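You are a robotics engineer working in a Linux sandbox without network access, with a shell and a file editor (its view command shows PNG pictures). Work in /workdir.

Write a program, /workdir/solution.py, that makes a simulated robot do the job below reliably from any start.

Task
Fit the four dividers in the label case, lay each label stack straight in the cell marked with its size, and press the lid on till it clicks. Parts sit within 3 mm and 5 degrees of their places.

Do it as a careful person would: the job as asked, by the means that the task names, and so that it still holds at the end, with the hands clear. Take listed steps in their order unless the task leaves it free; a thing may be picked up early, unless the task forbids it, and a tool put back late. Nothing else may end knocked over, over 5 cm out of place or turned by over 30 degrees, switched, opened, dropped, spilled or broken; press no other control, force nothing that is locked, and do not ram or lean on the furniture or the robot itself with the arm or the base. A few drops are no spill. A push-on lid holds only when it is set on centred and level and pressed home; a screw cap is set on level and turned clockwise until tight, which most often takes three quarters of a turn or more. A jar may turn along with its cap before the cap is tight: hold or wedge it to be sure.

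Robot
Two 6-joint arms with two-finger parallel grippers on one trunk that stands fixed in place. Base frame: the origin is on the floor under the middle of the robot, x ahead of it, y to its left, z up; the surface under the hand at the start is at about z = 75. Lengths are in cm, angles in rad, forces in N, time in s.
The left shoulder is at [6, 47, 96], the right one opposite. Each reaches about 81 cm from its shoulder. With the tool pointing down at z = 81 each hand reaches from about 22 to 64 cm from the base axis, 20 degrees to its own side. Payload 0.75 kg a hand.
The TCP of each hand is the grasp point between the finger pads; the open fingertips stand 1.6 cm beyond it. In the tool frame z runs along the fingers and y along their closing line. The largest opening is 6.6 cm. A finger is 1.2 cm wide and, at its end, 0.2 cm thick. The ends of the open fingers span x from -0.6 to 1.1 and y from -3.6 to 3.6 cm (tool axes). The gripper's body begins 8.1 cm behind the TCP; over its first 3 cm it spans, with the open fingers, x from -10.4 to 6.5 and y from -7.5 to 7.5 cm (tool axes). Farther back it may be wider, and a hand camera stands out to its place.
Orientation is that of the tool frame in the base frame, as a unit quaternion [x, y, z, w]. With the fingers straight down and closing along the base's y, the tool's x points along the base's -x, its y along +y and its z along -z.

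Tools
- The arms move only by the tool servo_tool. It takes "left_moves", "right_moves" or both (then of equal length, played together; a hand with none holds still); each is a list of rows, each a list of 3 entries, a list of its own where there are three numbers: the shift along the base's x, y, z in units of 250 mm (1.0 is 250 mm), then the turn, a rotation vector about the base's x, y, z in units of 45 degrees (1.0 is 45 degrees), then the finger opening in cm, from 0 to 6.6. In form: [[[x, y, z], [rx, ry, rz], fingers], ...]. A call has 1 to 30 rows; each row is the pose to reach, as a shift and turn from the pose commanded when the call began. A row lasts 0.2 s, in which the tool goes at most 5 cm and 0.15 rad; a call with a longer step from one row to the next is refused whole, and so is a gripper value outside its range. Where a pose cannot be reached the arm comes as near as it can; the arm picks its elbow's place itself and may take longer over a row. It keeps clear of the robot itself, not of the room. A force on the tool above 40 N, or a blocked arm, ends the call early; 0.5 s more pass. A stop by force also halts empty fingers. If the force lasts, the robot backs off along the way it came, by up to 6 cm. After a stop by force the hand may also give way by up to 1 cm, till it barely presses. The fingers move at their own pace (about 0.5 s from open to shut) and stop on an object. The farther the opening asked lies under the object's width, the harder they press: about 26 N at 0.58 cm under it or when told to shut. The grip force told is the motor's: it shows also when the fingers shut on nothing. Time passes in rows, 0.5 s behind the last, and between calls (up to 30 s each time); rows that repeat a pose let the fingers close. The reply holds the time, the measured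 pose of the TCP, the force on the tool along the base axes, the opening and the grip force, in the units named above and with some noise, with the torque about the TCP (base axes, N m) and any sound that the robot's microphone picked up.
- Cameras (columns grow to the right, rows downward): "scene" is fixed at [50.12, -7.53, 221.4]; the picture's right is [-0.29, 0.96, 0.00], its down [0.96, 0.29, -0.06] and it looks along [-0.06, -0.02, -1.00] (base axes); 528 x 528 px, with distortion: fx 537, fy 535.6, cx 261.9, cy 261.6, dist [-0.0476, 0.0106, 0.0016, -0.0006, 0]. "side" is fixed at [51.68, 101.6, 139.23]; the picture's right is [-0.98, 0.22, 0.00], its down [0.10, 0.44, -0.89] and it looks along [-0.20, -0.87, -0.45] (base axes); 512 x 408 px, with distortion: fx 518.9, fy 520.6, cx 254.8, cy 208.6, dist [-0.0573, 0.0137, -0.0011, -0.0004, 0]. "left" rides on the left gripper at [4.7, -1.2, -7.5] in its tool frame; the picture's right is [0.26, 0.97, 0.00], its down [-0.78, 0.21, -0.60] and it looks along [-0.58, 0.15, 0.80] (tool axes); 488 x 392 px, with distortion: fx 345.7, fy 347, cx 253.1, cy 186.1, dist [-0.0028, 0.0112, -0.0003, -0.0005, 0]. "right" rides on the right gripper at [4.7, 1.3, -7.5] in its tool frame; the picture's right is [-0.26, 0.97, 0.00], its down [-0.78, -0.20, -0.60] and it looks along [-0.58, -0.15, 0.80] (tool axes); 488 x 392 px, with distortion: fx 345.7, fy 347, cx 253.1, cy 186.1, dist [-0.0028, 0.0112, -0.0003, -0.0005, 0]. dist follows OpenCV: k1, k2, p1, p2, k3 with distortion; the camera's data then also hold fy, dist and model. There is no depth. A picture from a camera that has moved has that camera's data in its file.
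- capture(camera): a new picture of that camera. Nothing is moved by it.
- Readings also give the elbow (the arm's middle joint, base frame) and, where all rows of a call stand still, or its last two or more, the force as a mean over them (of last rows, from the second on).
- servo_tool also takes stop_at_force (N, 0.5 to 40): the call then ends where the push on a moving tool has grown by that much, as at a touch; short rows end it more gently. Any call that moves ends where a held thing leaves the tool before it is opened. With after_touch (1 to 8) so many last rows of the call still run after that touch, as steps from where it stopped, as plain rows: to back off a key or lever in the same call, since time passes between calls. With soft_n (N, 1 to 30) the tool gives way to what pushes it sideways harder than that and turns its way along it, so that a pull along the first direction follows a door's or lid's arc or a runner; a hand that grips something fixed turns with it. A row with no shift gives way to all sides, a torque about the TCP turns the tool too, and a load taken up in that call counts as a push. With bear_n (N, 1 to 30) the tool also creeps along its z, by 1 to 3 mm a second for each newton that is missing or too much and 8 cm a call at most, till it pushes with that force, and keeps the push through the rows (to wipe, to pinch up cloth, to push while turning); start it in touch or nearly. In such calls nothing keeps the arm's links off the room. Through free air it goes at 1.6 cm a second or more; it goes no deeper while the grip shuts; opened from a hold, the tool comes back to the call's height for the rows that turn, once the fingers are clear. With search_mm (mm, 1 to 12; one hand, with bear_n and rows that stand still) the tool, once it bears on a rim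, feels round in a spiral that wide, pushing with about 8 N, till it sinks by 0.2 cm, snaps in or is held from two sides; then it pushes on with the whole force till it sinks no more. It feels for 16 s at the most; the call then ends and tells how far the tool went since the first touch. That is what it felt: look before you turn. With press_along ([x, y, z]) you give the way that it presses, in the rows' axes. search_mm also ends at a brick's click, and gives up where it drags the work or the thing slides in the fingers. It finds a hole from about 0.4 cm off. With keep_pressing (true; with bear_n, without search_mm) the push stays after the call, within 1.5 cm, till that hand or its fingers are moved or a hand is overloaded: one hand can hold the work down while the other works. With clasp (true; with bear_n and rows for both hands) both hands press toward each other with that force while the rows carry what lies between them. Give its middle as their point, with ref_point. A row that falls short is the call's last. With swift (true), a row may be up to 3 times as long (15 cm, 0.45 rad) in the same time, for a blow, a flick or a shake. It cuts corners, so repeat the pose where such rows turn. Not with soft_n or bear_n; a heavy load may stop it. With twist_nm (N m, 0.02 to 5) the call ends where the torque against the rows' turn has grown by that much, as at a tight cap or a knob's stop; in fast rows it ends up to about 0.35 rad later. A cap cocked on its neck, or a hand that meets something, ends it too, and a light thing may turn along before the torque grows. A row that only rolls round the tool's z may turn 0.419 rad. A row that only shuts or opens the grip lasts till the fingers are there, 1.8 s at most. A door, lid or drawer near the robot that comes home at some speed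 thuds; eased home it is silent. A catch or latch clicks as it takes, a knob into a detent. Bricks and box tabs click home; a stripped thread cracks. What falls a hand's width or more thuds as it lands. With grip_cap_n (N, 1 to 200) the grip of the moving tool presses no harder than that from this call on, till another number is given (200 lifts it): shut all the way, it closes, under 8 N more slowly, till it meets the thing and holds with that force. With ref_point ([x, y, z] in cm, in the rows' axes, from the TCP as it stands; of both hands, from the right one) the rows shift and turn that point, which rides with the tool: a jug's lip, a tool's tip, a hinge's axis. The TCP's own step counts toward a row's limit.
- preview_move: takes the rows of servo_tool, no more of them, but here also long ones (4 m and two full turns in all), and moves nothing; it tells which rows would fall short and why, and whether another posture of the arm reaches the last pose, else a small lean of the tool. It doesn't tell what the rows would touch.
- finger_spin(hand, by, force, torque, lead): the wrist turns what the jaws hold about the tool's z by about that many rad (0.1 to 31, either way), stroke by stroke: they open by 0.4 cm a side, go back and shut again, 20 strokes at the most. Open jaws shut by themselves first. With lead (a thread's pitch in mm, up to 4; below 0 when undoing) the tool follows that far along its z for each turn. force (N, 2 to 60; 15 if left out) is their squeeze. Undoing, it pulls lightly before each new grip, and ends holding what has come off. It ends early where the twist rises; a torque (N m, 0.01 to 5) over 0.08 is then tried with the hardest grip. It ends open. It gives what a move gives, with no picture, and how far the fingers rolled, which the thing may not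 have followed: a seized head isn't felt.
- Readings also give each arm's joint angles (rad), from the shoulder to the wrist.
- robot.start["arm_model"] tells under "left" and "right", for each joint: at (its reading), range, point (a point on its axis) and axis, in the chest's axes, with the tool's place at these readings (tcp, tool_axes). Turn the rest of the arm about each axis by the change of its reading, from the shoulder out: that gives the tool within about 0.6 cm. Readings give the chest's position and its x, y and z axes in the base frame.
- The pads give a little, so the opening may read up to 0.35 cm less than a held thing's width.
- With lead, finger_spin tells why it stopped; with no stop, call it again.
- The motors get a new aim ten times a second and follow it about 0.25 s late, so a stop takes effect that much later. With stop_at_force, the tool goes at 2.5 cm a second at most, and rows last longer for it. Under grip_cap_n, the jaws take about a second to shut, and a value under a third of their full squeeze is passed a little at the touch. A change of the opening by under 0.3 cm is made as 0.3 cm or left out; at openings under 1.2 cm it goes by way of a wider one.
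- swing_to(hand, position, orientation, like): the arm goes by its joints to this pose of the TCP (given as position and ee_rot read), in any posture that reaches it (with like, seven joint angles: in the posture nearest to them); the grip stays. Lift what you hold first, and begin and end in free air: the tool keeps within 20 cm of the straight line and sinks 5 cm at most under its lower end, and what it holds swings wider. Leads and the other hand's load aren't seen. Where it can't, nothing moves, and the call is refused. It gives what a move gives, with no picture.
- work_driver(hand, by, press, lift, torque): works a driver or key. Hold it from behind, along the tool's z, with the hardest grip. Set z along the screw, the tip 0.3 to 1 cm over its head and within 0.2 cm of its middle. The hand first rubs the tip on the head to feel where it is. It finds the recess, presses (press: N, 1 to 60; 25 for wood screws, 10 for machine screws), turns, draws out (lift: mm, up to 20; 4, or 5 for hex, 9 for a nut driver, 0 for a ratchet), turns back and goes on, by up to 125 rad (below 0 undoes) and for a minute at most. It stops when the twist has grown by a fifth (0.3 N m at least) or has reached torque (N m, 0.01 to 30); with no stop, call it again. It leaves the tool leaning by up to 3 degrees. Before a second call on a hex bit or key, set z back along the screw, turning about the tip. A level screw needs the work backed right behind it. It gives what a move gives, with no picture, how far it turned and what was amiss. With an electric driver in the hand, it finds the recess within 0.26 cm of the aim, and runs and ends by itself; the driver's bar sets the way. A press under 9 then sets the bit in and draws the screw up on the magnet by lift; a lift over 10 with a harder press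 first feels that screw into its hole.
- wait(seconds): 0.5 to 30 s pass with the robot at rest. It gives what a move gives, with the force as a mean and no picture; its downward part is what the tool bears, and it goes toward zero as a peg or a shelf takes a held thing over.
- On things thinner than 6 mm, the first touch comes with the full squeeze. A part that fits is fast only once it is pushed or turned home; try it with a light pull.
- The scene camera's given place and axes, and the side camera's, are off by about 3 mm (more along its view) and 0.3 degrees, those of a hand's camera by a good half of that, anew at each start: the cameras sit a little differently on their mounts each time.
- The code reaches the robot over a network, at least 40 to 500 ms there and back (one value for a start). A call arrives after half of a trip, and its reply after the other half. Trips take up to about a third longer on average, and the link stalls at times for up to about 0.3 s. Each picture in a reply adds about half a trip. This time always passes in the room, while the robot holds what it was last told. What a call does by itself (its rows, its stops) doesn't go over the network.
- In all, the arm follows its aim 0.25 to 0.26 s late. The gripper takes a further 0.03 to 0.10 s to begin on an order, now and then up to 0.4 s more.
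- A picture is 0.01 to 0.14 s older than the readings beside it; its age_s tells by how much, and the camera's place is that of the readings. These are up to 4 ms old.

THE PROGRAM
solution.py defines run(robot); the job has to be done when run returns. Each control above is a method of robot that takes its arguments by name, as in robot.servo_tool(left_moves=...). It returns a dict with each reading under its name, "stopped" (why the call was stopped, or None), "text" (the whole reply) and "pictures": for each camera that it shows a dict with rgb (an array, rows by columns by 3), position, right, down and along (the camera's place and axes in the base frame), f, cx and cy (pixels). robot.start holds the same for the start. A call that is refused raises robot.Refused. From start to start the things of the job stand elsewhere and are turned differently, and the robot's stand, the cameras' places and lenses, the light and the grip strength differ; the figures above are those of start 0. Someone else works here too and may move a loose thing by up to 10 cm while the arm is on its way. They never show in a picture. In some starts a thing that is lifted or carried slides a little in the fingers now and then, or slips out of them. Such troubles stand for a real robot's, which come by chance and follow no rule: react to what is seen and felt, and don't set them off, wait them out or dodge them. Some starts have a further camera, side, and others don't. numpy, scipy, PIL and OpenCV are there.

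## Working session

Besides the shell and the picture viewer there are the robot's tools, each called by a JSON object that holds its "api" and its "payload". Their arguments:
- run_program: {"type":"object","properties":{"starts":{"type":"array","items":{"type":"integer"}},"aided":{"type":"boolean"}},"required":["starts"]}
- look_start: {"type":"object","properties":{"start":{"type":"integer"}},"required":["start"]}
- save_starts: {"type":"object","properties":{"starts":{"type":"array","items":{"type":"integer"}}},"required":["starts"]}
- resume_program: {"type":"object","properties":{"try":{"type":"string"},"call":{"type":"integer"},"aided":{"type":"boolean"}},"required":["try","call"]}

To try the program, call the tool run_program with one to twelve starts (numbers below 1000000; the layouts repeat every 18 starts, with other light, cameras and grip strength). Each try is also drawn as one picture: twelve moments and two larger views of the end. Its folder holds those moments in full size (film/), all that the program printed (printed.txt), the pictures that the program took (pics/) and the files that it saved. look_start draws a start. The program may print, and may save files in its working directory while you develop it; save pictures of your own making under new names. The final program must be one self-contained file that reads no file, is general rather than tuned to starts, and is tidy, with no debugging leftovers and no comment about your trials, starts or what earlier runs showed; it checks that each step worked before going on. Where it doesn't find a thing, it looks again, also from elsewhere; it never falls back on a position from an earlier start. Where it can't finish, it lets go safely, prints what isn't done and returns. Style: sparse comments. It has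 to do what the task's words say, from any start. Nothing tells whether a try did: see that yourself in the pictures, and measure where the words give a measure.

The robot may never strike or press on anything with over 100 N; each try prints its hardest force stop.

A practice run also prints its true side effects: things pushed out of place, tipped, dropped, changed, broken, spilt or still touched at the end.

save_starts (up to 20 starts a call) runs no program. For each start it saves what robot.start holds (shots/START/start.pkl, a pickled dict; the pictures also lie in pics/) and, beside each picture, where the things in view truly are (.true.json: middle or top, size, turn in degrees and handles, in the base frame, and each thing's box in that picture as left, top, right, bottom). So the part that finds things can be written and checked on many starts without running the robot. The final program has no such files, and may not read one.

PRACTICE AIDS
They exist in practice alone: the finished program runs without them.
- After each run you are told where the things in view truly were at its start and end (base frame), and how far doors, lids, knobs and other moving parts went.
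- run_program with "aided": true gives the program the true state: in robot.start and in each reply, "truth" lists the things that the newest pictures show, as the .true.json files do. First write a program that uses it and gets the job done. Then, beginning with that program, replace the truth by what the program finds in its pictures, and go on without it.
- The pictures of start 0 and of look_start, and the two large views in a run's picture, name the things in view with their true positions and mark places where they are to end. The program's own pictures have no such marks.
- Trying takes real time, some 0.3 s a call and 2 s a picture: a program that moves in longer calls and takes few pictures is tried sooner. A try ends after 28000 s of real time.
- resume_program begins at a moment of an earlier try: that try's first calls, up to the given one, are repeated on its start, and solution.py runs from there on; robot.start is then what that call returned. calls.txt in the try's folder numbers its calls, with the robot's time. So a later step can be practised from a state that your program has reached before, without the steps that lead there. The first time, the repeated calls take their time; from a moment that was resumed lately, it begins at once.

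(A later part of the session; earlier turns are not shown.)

View /workdir/runs/003_start1/film.png

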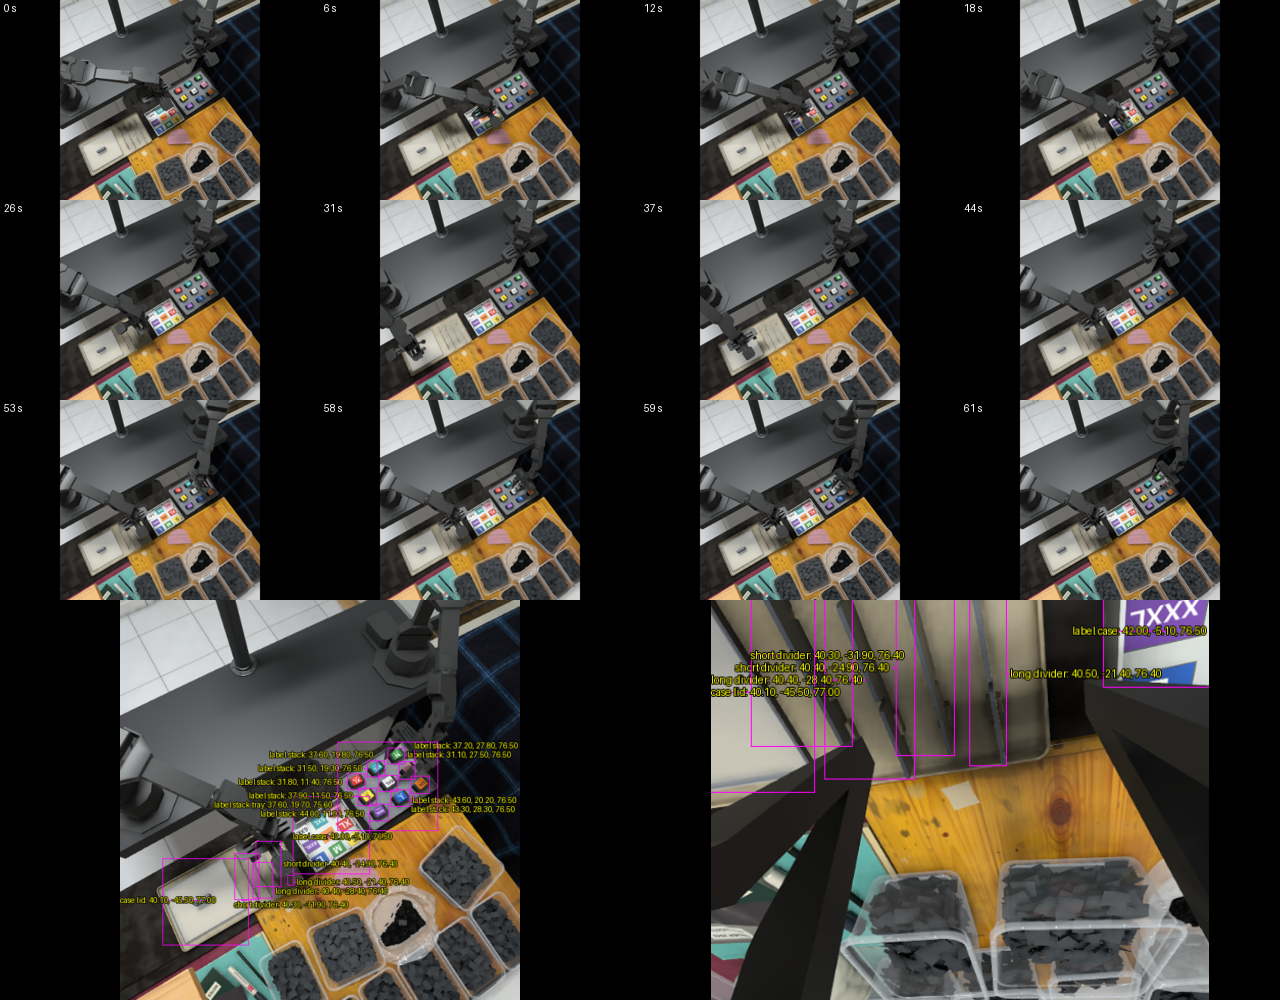

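```bash
cd /workdir; cat > sheet.py <<'EOF'
import sys, cv2, numpy as np
def sheet(files, out, cols=3, scale=1.0, gamma=1.0):
    ims=[]
    for f in files:
        im=cv2.imread(f) if isinstance(f,str) else f
        if gamma!=1: im=((im/255.)**gamma*255).astype(np.uint8)
        im=cv2.resize(im,None,fx=scale,fy=scale,interpolation=cv2.INTER_CUBIC if scale>=1 else cv2.INTER_AREA)
        if isinstance(f,str): cv2.putText(im,f.split('/')[-1][:-4],(3,14),0,0.45,(0,255,255),1)
        ims.append(im)
    H=max(i.shape[0] for i in ims); W=max(i.shape[1] for i in ims)
    rows=(len(ims)+cols-1)//cols
    g=np.zeros((rows*H,cols*W,3),np.uint8)
    for k,i in enumerate(ims): g[k//cols*H:k//cols*H+i.shape[0],k%cols*W:k%cols*W+i.shape[1]]=i
    cv2.imwrite(out,g)
if __name__=='__main__':
    sheet(sys.argv[4:],sys.argv[1],int(sys.argv[2]),float(sys.argv[3]))
EOF
P=runs/003_start1/pics; python3 sheet.py viz/a.png 3 1 $P/0{02,04,08,11,15,19,22,24,28}_right.png;  python3 sheet.py viz/b.png 3 1 $P/0{30,32,35,38,40,42}_right.png $P/0{48,51,58}_left.png
```

```text
(no output)
```

View /workdir/viz/a.png

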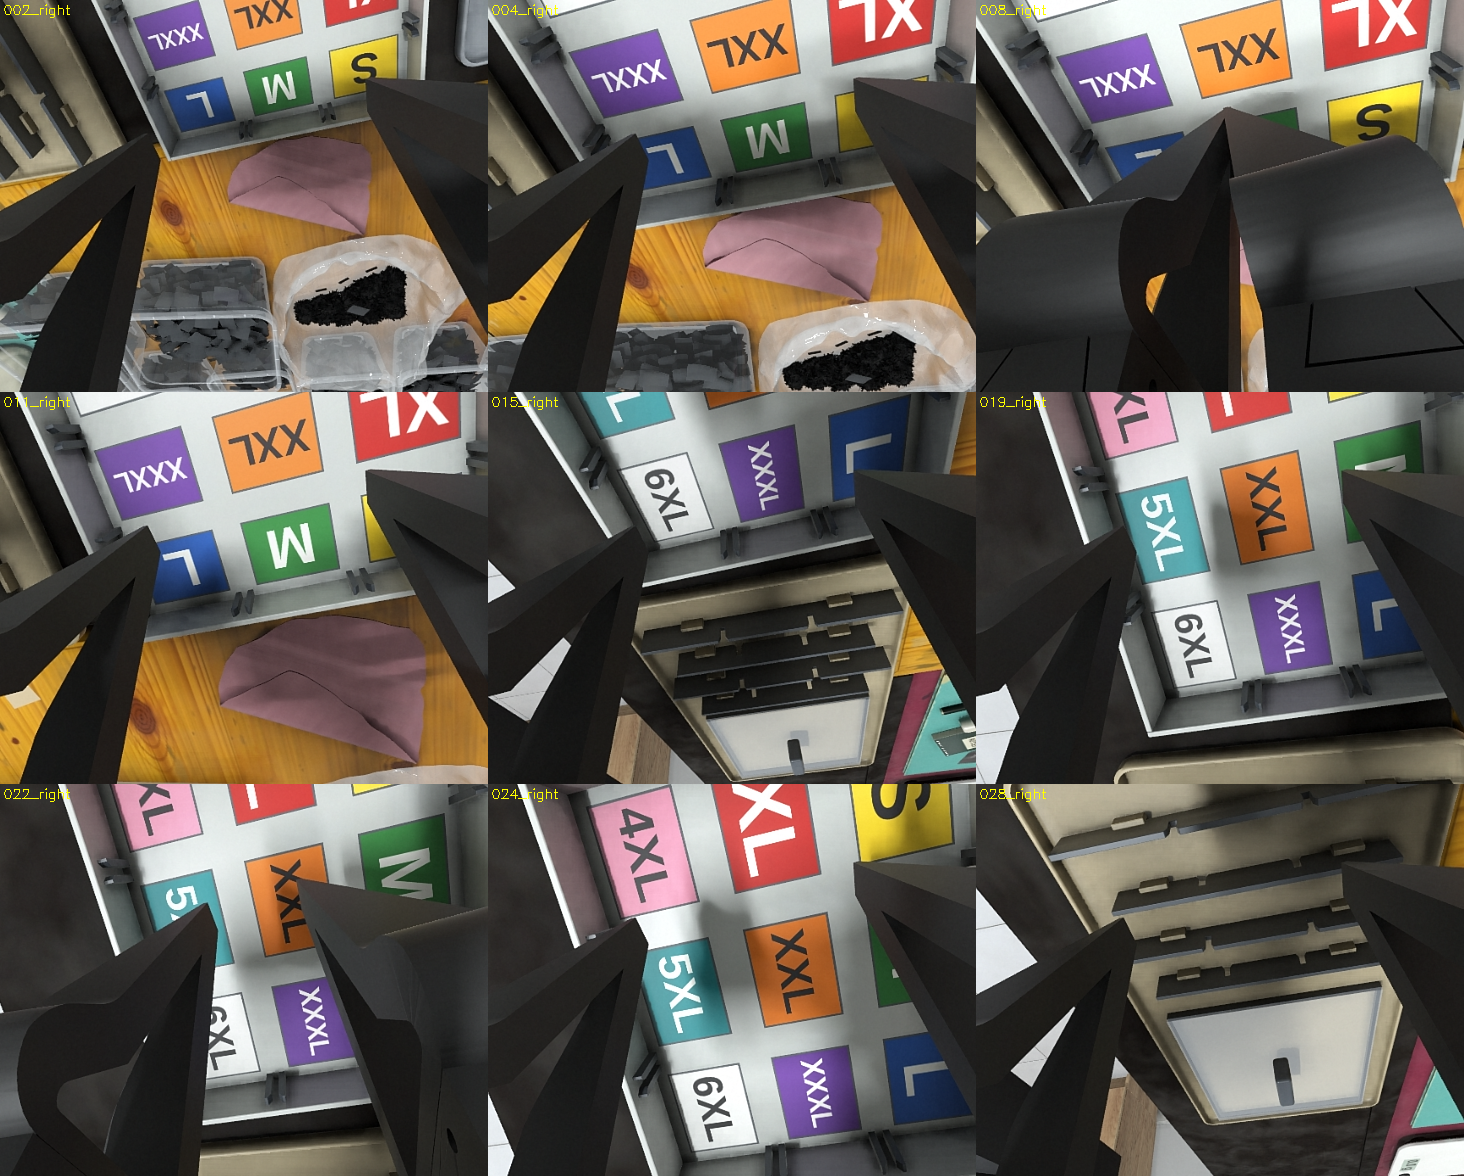

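View /workdir/viz/b.png

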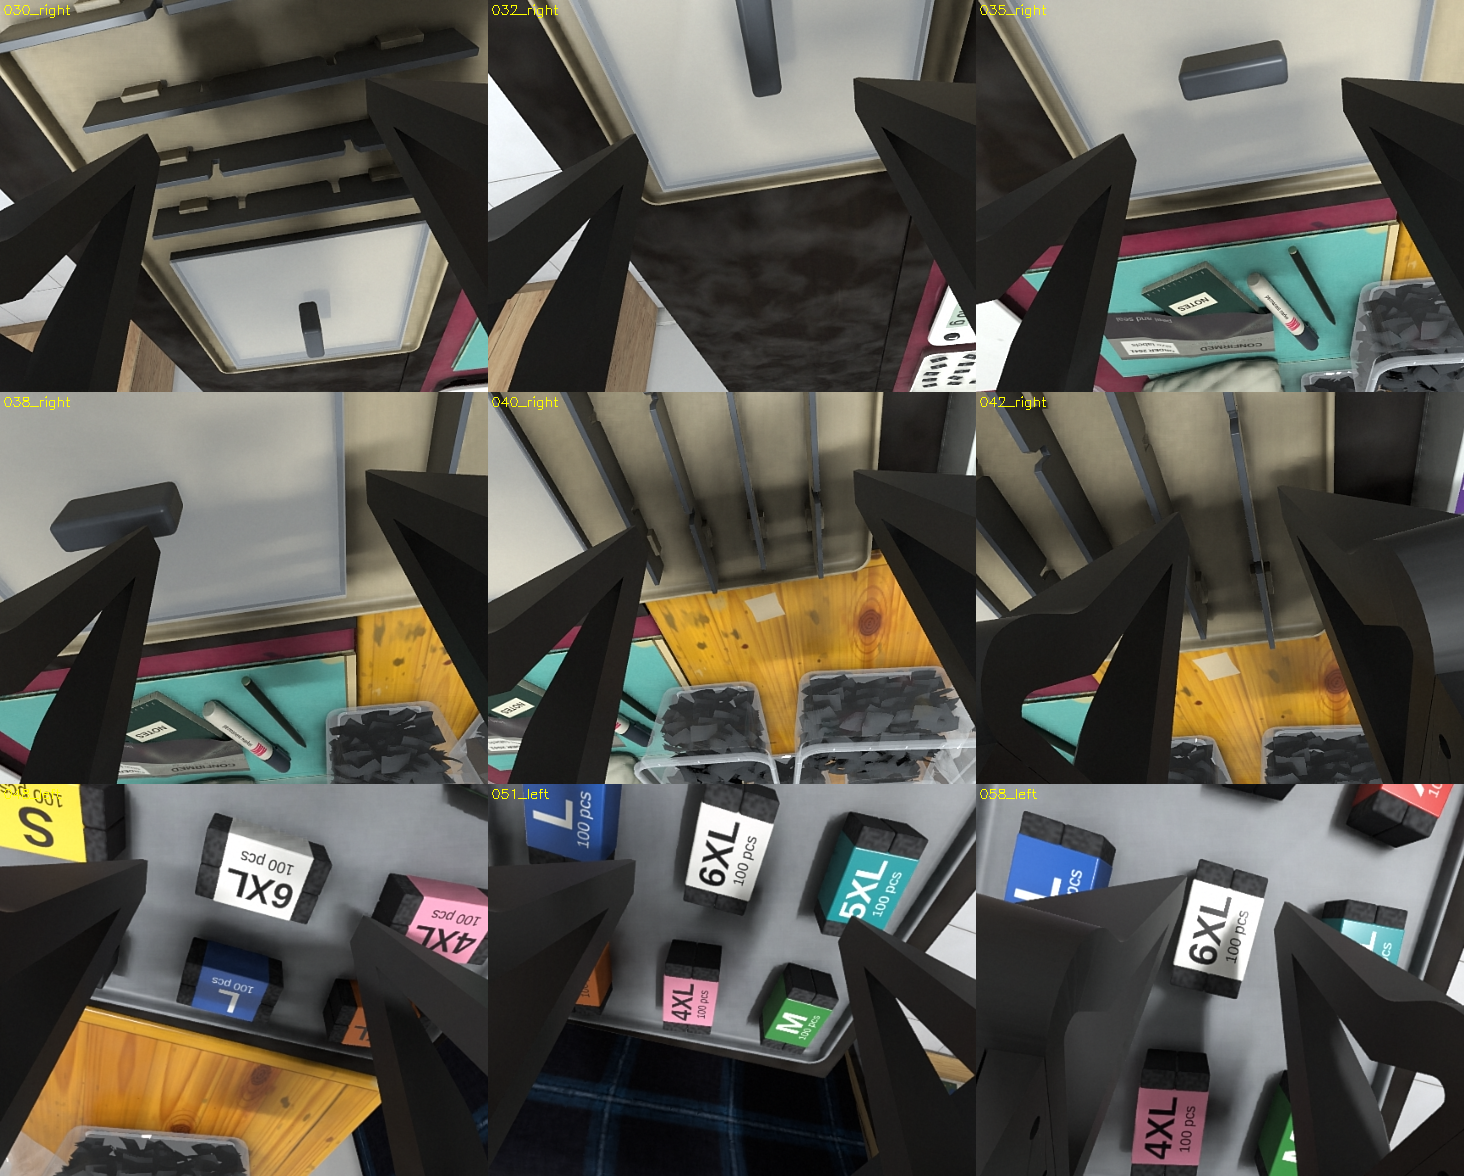

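```bash
cd /workdir; python3 -c "
from sheet import *
P='runs/003_start1/pics/'
sheet([cv2.imread(P+f)[40:400,60:460] for f in ['009_side.png','020_side.png','052_side.png','055_side.png']],'viz/a.png',2,1.8,0.7)
sheet([cv2.imread(P+f)[y:y+130,x:x+160] for f,x,y in [('004_right.png',0,10),('004_right.png',200,130),('019_right.png',60,30),('019_right.png',240,230),('024_right.png',240,262),('015_right.png',210,90)]],'viz/b.png',3,3.2,0.8)
"
```

```text
(no output)
```

View /workdir/viz/a.png

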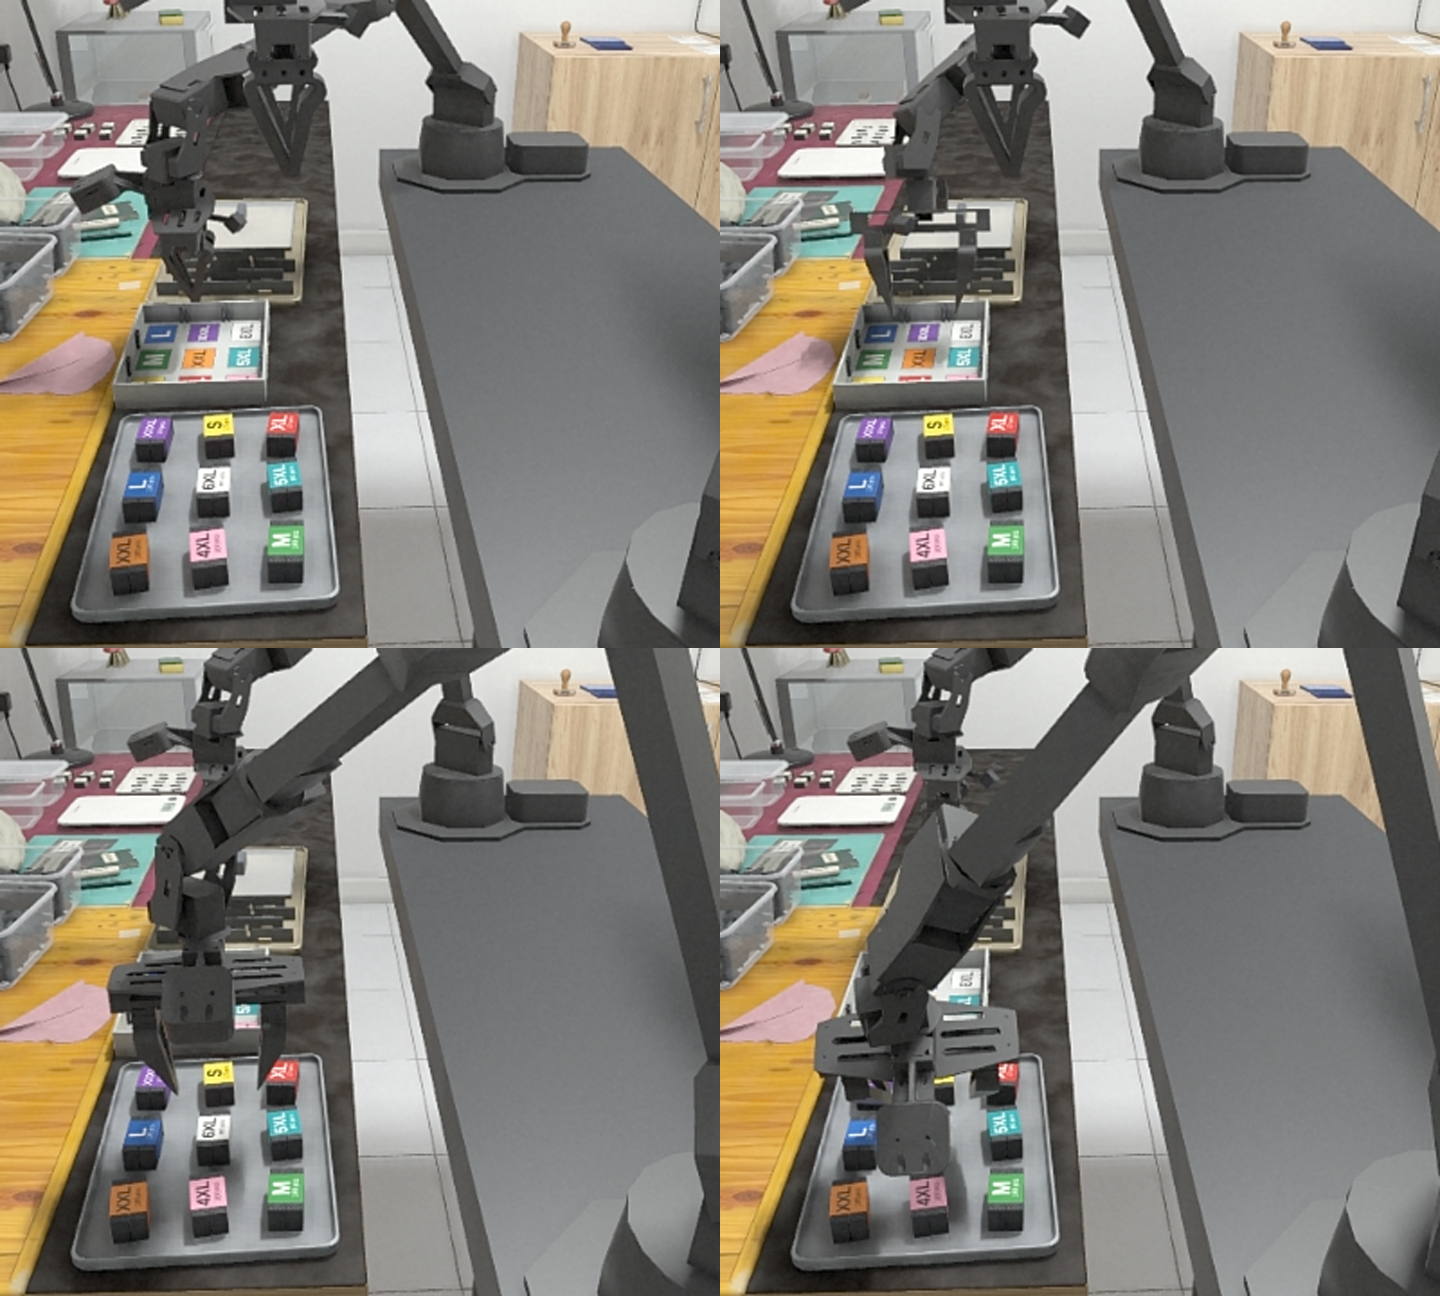

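View /workdir/viz/b.png

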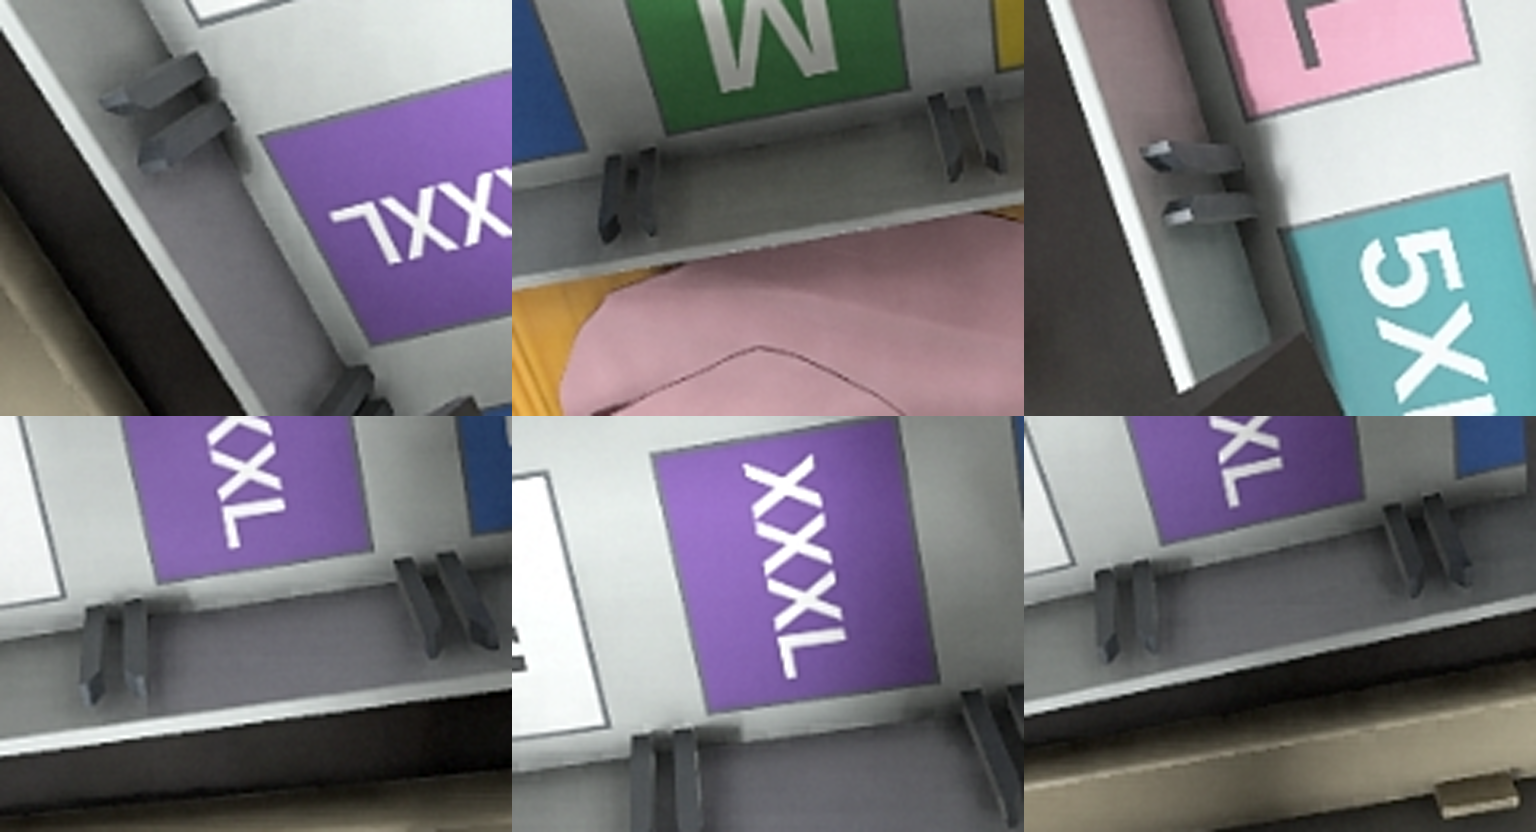

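```bash
cd /workdir; cat > dev.py <<'EOF'
import numpy as np, cv2, json, pickle, glob
from scipy.spatial.transform import Rotation as Rot
def loadpic(path):
    d=json.load(open(path[:-4]+'.json'))
    d={k:(np.array(v) if isinstance(v,list) else v) for k,v in d.items()}
    d['rgb']=cv2.imread(path)[:,:,::-1].copy()
    return d
def K_of(p): return np.array([[p['f'],0,p['cx']],[0,p['fy'],p['cy']],[0,0,1]])
def T_of(p):
    T=np.eye(4); R=np.stack([p['right'],p['down'],p['along']],1); T[:3,:3]=Rot.from_matrix(R).as_matrix(); T[:3,3]=p['position']; return T
EOF
python3 - <<'EOF'
import sys; sys.path.insert(0,'/workdir')
from dev import *
from scipy.optimize import least_squares
HUE={'S':52,'M':135,'L':215,'XL':358,'XXL':28,'XXXL':272,'4XL':335,'5XL':183}
CELL={'S':(1,1),'M':(1,0),'L':(1,-1),'XL':(0,1),'XXL':(0,0),'XXXL':(0,-1),'4XL':(-1,1),'5XL':(-1,0),'6XL':(-1,-1)}
p=loadpic('/workdir/shots/1/pics/000_right.png')
hsv=cv2.cvtColor(p['rgb'].astype(np.float32)/255,cv2.COLOR_RGB2HSV)
for n,(u,v) in dict(W=(205,60),T=(290,12),P=(350,25),Pu=(232,92),O=(302,105),R=(360,66),B=(235,160),G=(292,145),Y=(358,135),floor=(265,80)).items(): print(n,p['rgb'][v,u],hsv[v,u])
cv2.imwrite('/workdir/viz/a.png',cv2.resize(p['rgb'][0:210,145:445,::-1],None,fx=5,fy=5,interpolation=cv2.INTER_CUBIC))
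EOF
```

```text
W [71 75 75] [1.7999954e+02 5.3333305e-02 2.9411766e-01]
T [ 56 133 138] [183.65855     0.5942028   0.5411765]
P [228 160 188] [3.3529413e+02 2.9824555e-01 8.9411765e-01]
Pu [ 76  51 110] [265.4237       0.5363635    0.43137255]
O [153  82  29] [25.645157    0.81045735  0.6       ]
R [169  48  45] [1.4516124 0.7337277 0.6627451]
B [ 36  62 115] [220.25317     0.6869563   0.4509804]
G [31 68 35] [126.48648      0.54411745   0.26666668]
Y [116  98  21] [48.631565    0.8189653   0.45490196]
floor [175 182 179] [1.5428557e+02 3.8461529e-02 7.1372551e-01]
```

View /workdir/viz/a.png

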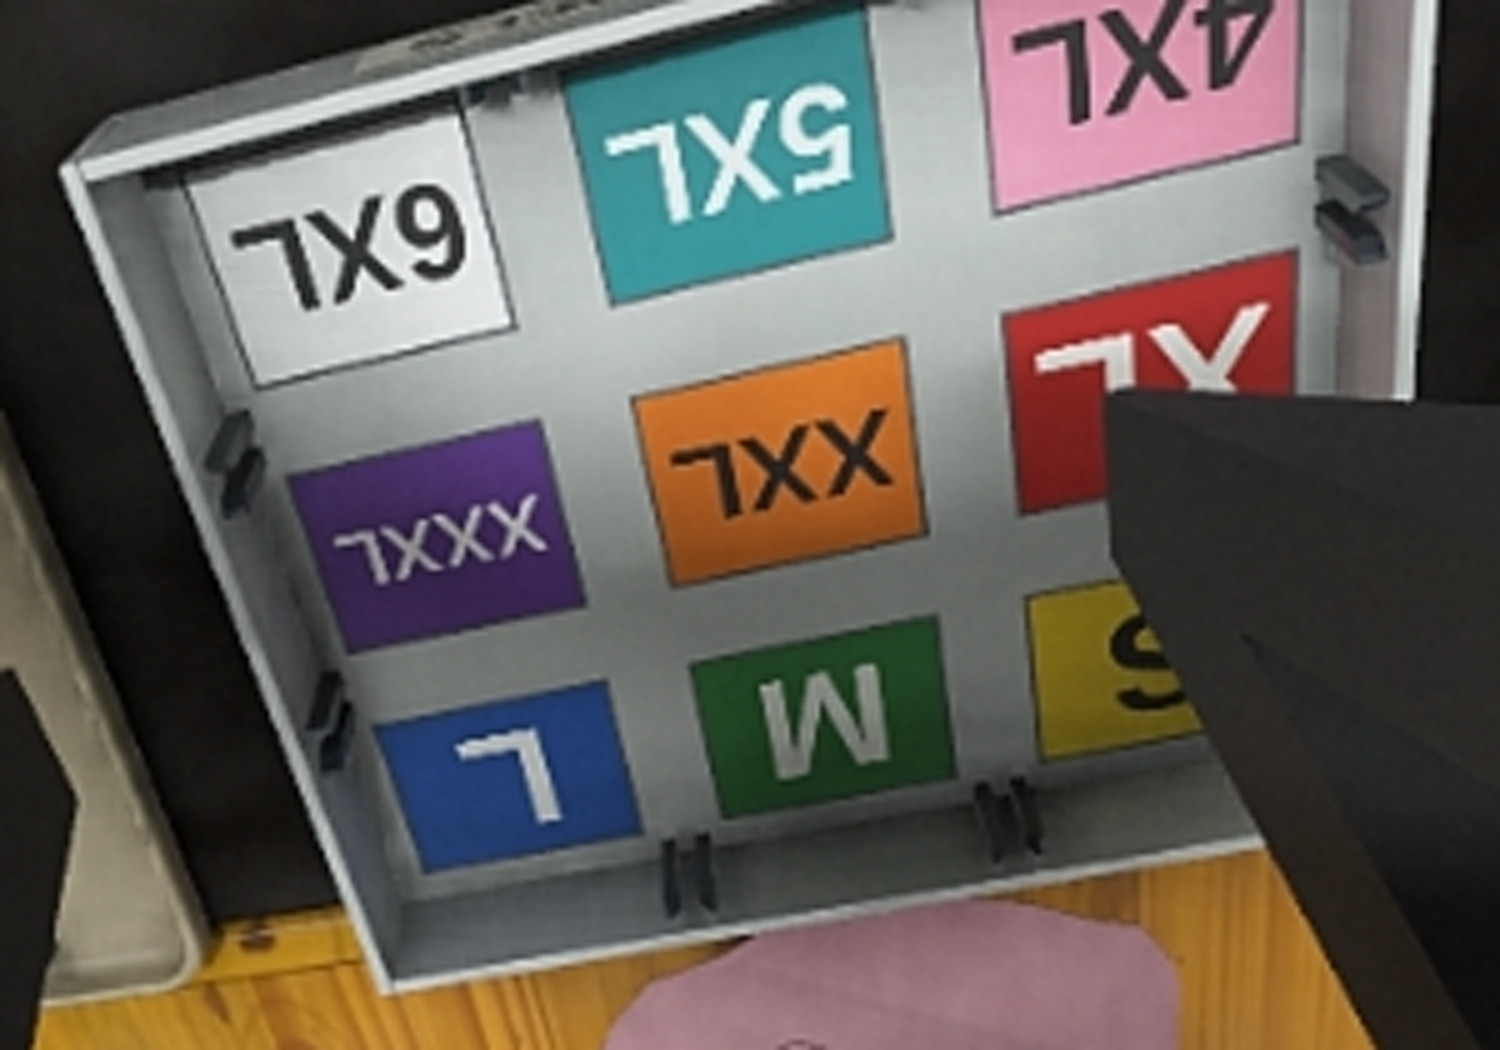

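```bash
cd /workdir; python3 - <<'EOF'
from dev import *
from scipy.optimize import least_squares
p=loadpic('/workdir/shots/1/pics/000_right.png')
L=[(-1,-1,1,-1,257,388),(-1,-1,1,1,516,328),(-1,0,1,-1,613,307),(-1,0,1,1,892,240),(-1,1,1,-1,997,214),(-1,1,1,1,1300,141),
(0,-1,-1,-1,288,477),(0,-1,-1,1,541,419),(0,-1,1,1,586,605),(0,-1,1,-1,347,656),(0,0,-1,-1,632,397),(0,0,-1,1,904,337),(0,0,1,1,928,534),(0,0,1,-1,672,588),
(0,1,-1,-1,1003,313),(0,1,-1,1,1298,248),(0,1,1,-1,1020,517),(1,-1,-1,-1,375,727),(1,-1,-1,1,607,680),(1,-1,1,1,643,833),(1,-1,1,-1,424,875),(1,0,-1,-1,689,663),(1,0,-1,1,938,614),(1,0,1,1,958,775),(1,0,1,-1,724,820),(1,1,-1,-1,1027,596),(1,1,1,-1,1043,760)]
L=np.array(L,float)
def px(a): return (np.array(a,float)+0.5)/5-0.5+[145,0]
def model(q):
    pxx,pyy,lx,ly,zf,w=q
    P=np.stack([L[:,0]*pxx+L[:,2]*lx/2,L[:,1]*pyy+L[:,3]*ly/2,zf+0*L[:,0]],1)
    E=[(-7.8,-9.3,3),(7.8,-9.3,3),(-7.8,-9.3,0),(-7.8+w,-9.3+w,3),(7.8-w,-9.3+w,3),(7.8-w,-9.3+w,zf)]
    return np.vstack([P,E])
U=np.vstack([px(L[:,4:]),px([(61,168),(386,996),(102,115),(84,183),(394,982),(405,905)])])
q0=[5.1,6.1,3.6,4.6,0.2,0.25]
ok,rv,tv=cv2.solvePnP(model(q0),U,K_of(p),p['dist'])
def res(x): return (cv2.projectPoints(model(x[6:]),x[:3],x[3:6],K_of(p),p['dist'])[0][:,0]-U).ravel()
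r=least_squares(res,np.r_[rv.ravel(),tv.ravel(),q0]); print(r.x[6:], np.std(r.fun)); print(r.fun.reshape(-1,2)[-6:])
Tco=np.eye(4); Tco[:3,:3]=Rot.from_rotvec(r.x[:3]).as_matrix(); Tco[:3,3]=r.x[3:6]
T=T_of(p)@Tco; print(T[:3,3],Rot.from_matrix(T[:3,:3]).as_rotvec(degrees=True))
Tw=np.eye(4); Tw[:3,:3]=Rot.from_euler('z',1,degrees=True).as_matrix(); Tw[:3,3]=[42,-5.1,75]
print((Tw@np.linalg.inv(Tco))[:3,3],p['position'])
EOF
```

```text
[5.10187238 6.10068887 3.53354677 4.51154764 0.52976893 0.28270967] 0.2602139285904408
[[-0.53991754 -0.02976911]
 [-0.70176729 -0.11265167]
 [ 0.8904068   0.1316285 ]
 [ 0.14990935  0.11408535]
 [-0.37277589  0.01477118]
 [-0.22879082 -0.01541481]]
[41.57995901 -4.70316606 74.59403324] [ 1.11027198  1.45457692 -0.79859221]
[ 29.63308367  -5.67092122 103.71164995] [ 29.93  -5.45 103.6 ]
```

```bash
cd /workdir; python3 - <<'EOF'
from dev import *
from sheet import *
ims=[]
for s in range(12):
    im=cv2.imread(f'shots/{s}/pics/000_right.png')
    a=np.vstack([im[120:170,125:175],im[65:115,350:400]]).copy()
    a=cv2.resize(((a/255.)**0.6*255).astype(np.uint8),None,fx=5,fy=5,interpolation=cv2.INTER_CUBIC)
    for y in (75,325): cv2.line(a,(0,y),(250,y),(0,0,255),1)
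    cv2.line(a,(100,0),(100,500),(0,0,255),1)
    ims.append(a)
sheet(ims,'viz/a.png',6,1)
P='runs/003_start1/pics/'
sheet([cv2.imread(P+f)[y:y+130,x:x+240] for f,x,y in [('030_right.png',60,60),('030_right.png',248,10),('028_right.png',60,0),('028_right.png',120,110),('015_right.png',140,200),('030_right.png',140,140)]],'viz/b.png',2,3.2,0.6)
EOF
```

```text
(no output)
```

View /workdir/viz/a.png

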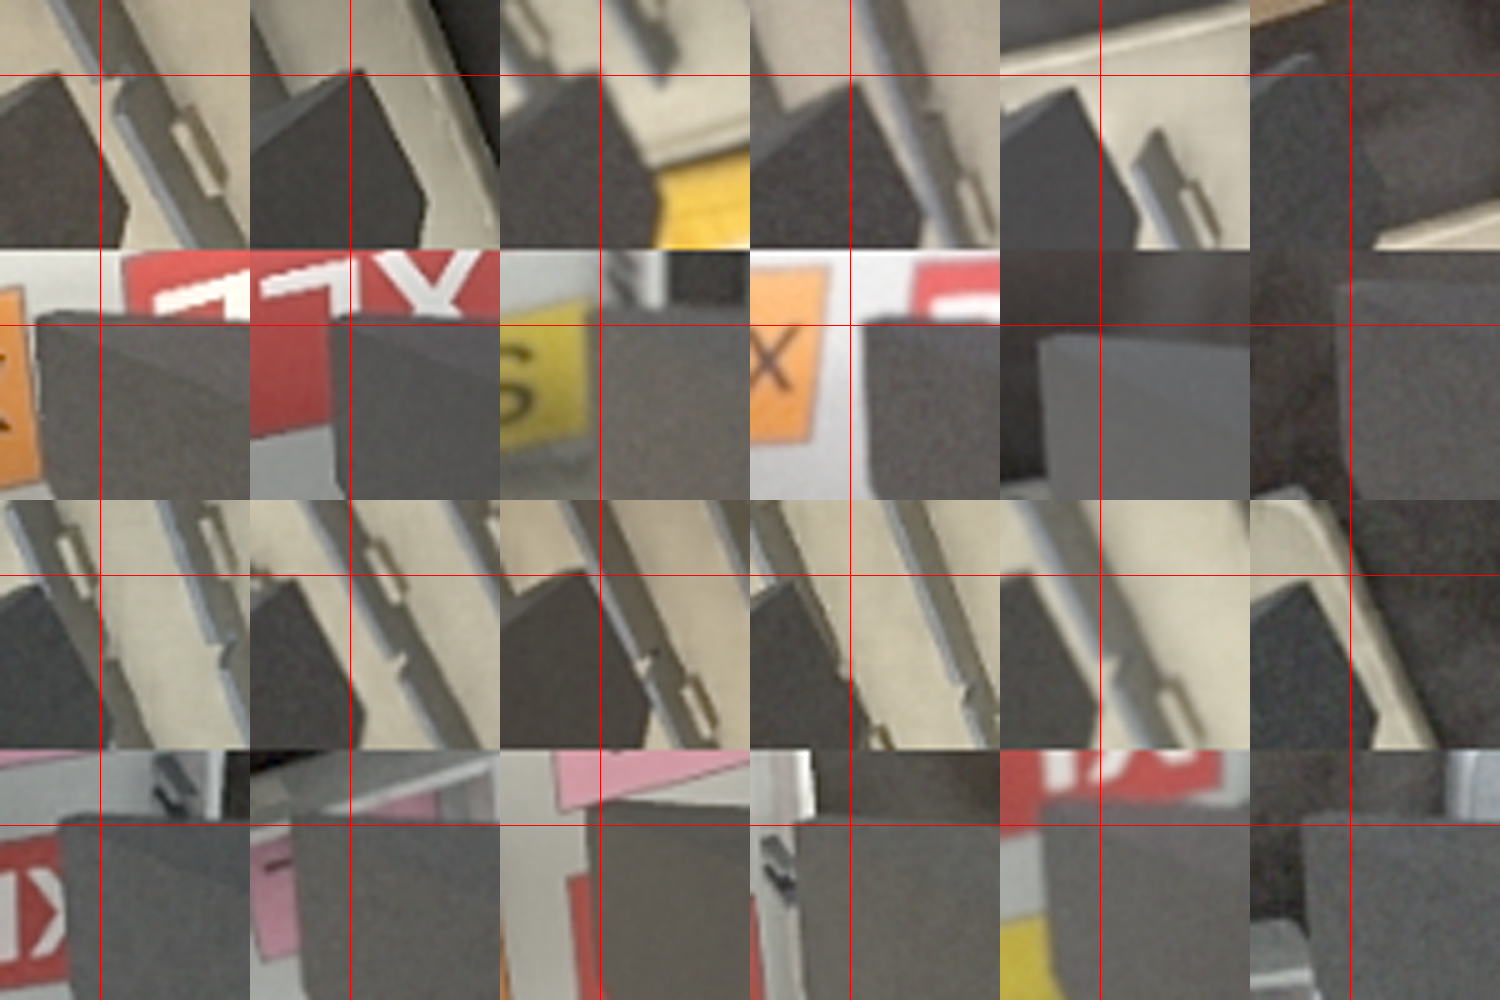

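View /workdir/viz/b.png

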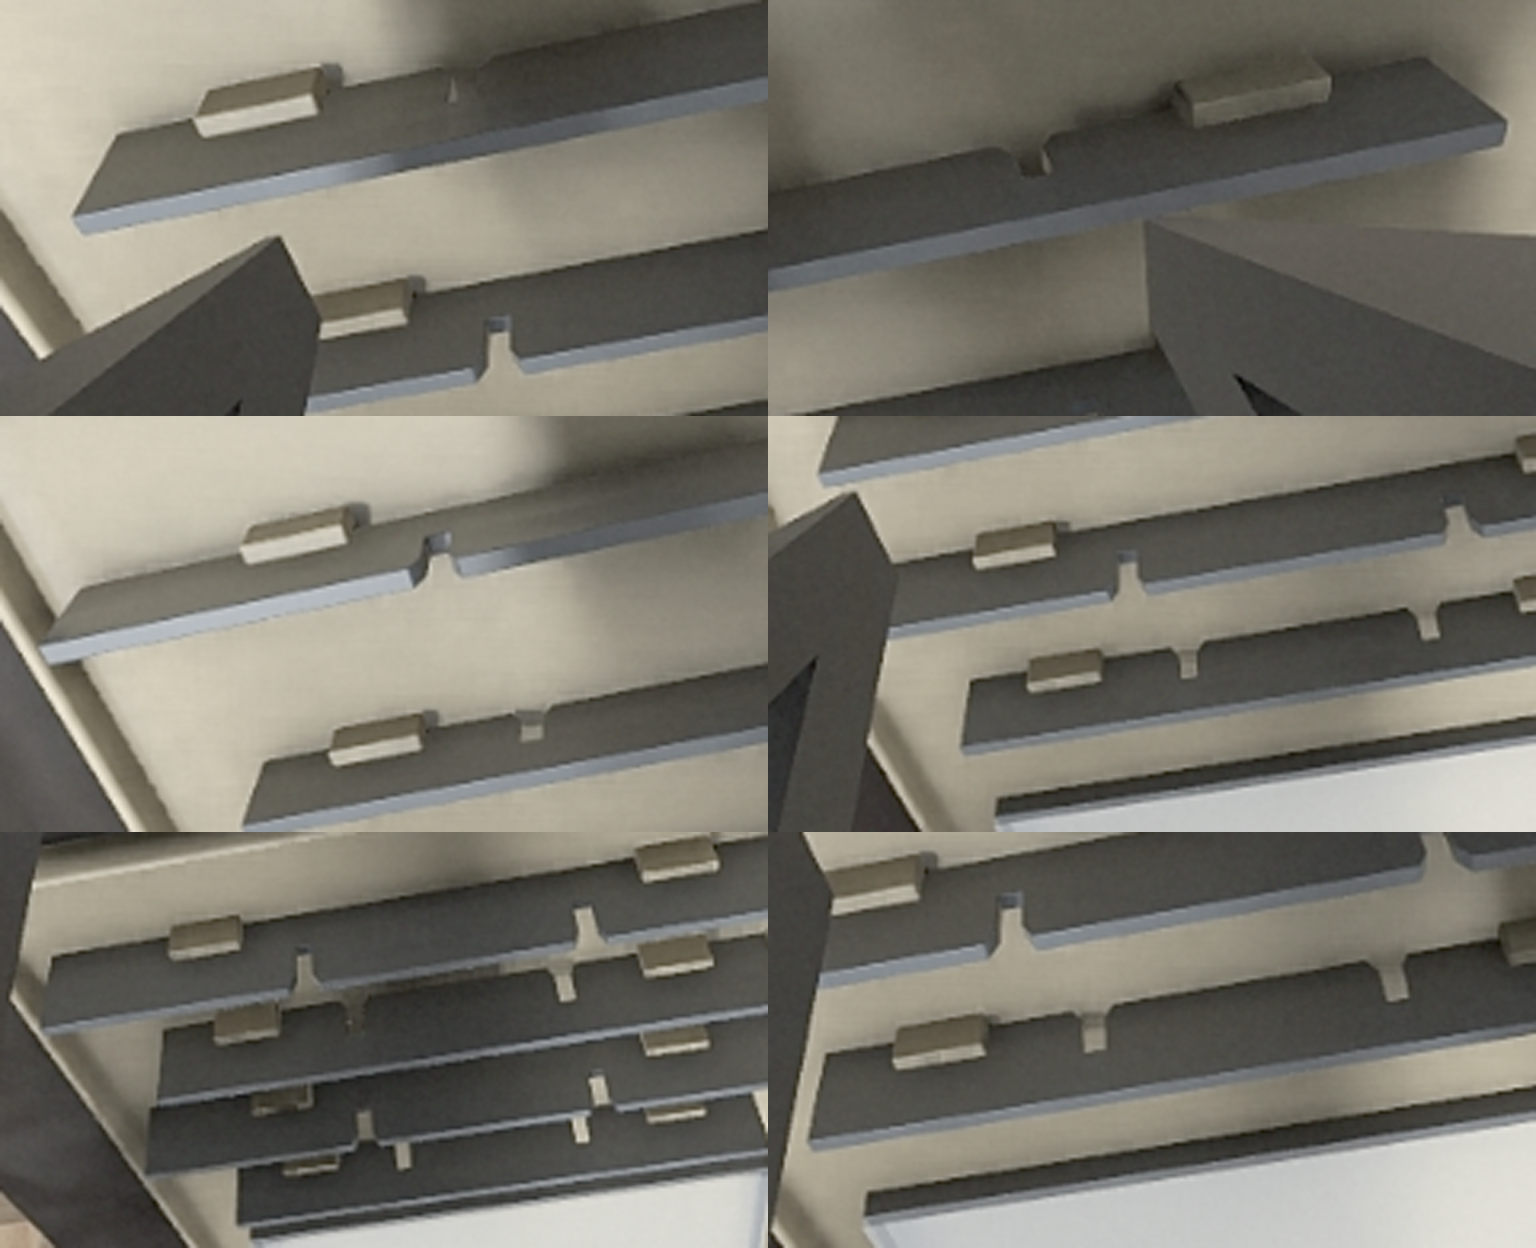

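```bash
cd /workdir; cat > solution.py <<'EOF'
import numpy as np, pickle, os, time, sys
from scipy.spatial.transform import Rotation as Rot

DOWN = np.array([[-1.,0,0],[0,1,0],[0,0,-1]])
def Rz(d): return Rot.from_euler('z', d, degrees=True).as_matrix()
def Rx(d): return Rot.from_euler('x', d, degrees=True).as_matrix()
def Ry(d): return Rot.from_euler('y', d, degrees=True).as_matrix()
SH={'left':np.array([6,47,96.]),'right':np.array([6,-47,96.])}
def ori(yaw,a): return Rz(yaw)@Ry(a)@DOWN
def run(robot):
    t00=time.time()
    s = robot.start
    T = {t['name']: t for t in s['truth']}
    cmd = {h: [np.array(s[h+'_position']), Rot.from_quat(s[h+'_ee_rot']).as_matrix(), 6.6] for h in ('left','right')}
    log = []; last={}
    def reach(h,p,R): return np.linalg.norm((np.array(p)-20*R[:,2]-SH[h])[:2])
    def go(h, p, R, g=None, hold=1):
        if reach(h,p,R)>58.5: print('skip',h,p); return None
        p0, R0, g0 = cmd[h]
        g = g0 if g is None else g
        d = np.array(p)-p0; w = Rot.from_matrix(R@R0.T).as_rotvec()
        n = int(max(1, np.ceil(np.linalg.norm(d)/4), np.ceil(np.linalg.norm(w)/0.14)))
        rows = [[list(d*k/n/25), list(w*k/n/(np.pi/4)), g] for k in list(range(1,n+1))+[n]*hold]
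        t=time.time()
        r = robot.servo_tool(**{h+'_moves': rows})
        cmd[h] = [np.array(p,float), R, g]
        e = Rot.from_matrix(Rot.from_quat(r[h+'_ee_rot']).as_matrix()@R.T).as_rotvec(degrees=True)
        print(h, np.round(p,2), 'err', np.round(np.array(r[h+'_position'])-p,2), np.round(e,2), r[h+'_force'], r['stopped'], r['time'], round(time.time()-t,2))
        last['r']=r
        return r
    def snap(c, tag):
        r = robot.capture(camera=c)
        log.append((tag, c, r['pictures'][c], last['r'], {h:list(cmd[h]) for h in cmd}))
    def view(h,p,R,g,tag,hold=1):
        if go(h,p,R,g,hold) is not None: snap(h,tag)
    c = np.array(T['label case']['centre']); c[2]=0
    h='right'
    view(h, c+[-5,-2,90], ori(0,0),6.6,'case')
    view(h, c+[-3,-2,84], ori(0,0),6.6,'case')
    view(h, c+[-3,-2,84], ori(0,-20),6.6,'case')
    view(h, c+[-3,-2,84], ori(-45,0),6.6,'case')
    view(h, c+[-2,0,84], ori(-90,15),6.6,'case')
    for g in (6.6,4.5,2.7,1.5,0.3): view(h, c+[0,1,82], ori(-90,35),g,'gap',3)
    for dx,dy in ((-5,-5),(-5,5),(4,-5),(0,0)): view(h, c+[dx,dy,82], ori(-90,35),6.6,'case')
    p=c+[0,0,82]
    for ax in range(3):
        for st in (0.1,0.1,0.1,-0.1,-0.1,-0.1,-0.1,0.1):
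            p=p.copy(); p[ax]+=st
            view(h,p,ori(-90,35),6.6,'step',0)
    go(h,c+[-3,-4,90],ori(-90,0)); go(h,c+[-3,-4,90],ori(45,0))
    view(h, c+[-2,-4,84], ori(90,0),6.6,'case')
    view(h, c+[2,0,84], ori(180,30),6.6,'case')
    go(h,[35,-35,95],ori(90,0))
    h='left'
    go(h,[35,15,95],ori(90,35))
    for g in (6.6,4.5,2.7): view(h, c+[-5,4,84], ori(90,35),g,'gap',3)
    t = np.mean([t['centre'] for t in s['truth'] if t['name']=='label stack'],0); t[2]=0
    for dx,dy,z in ((0,0,90),(0,0,81.5),(-6,-8,81.5),(-6,8,81.5),(6,8,81.5),(5,-7,81.5)): view(h, t+[dx,dy,z], ori(90,35),4.5,'tray')
    go(h,t+[0,0,90],ori(90,35))
    pickle.dump((s['truth'],log), open('log.pkl','wb'))
    print('real',t00,time.time())
EOF
```

```text
(no output)
```

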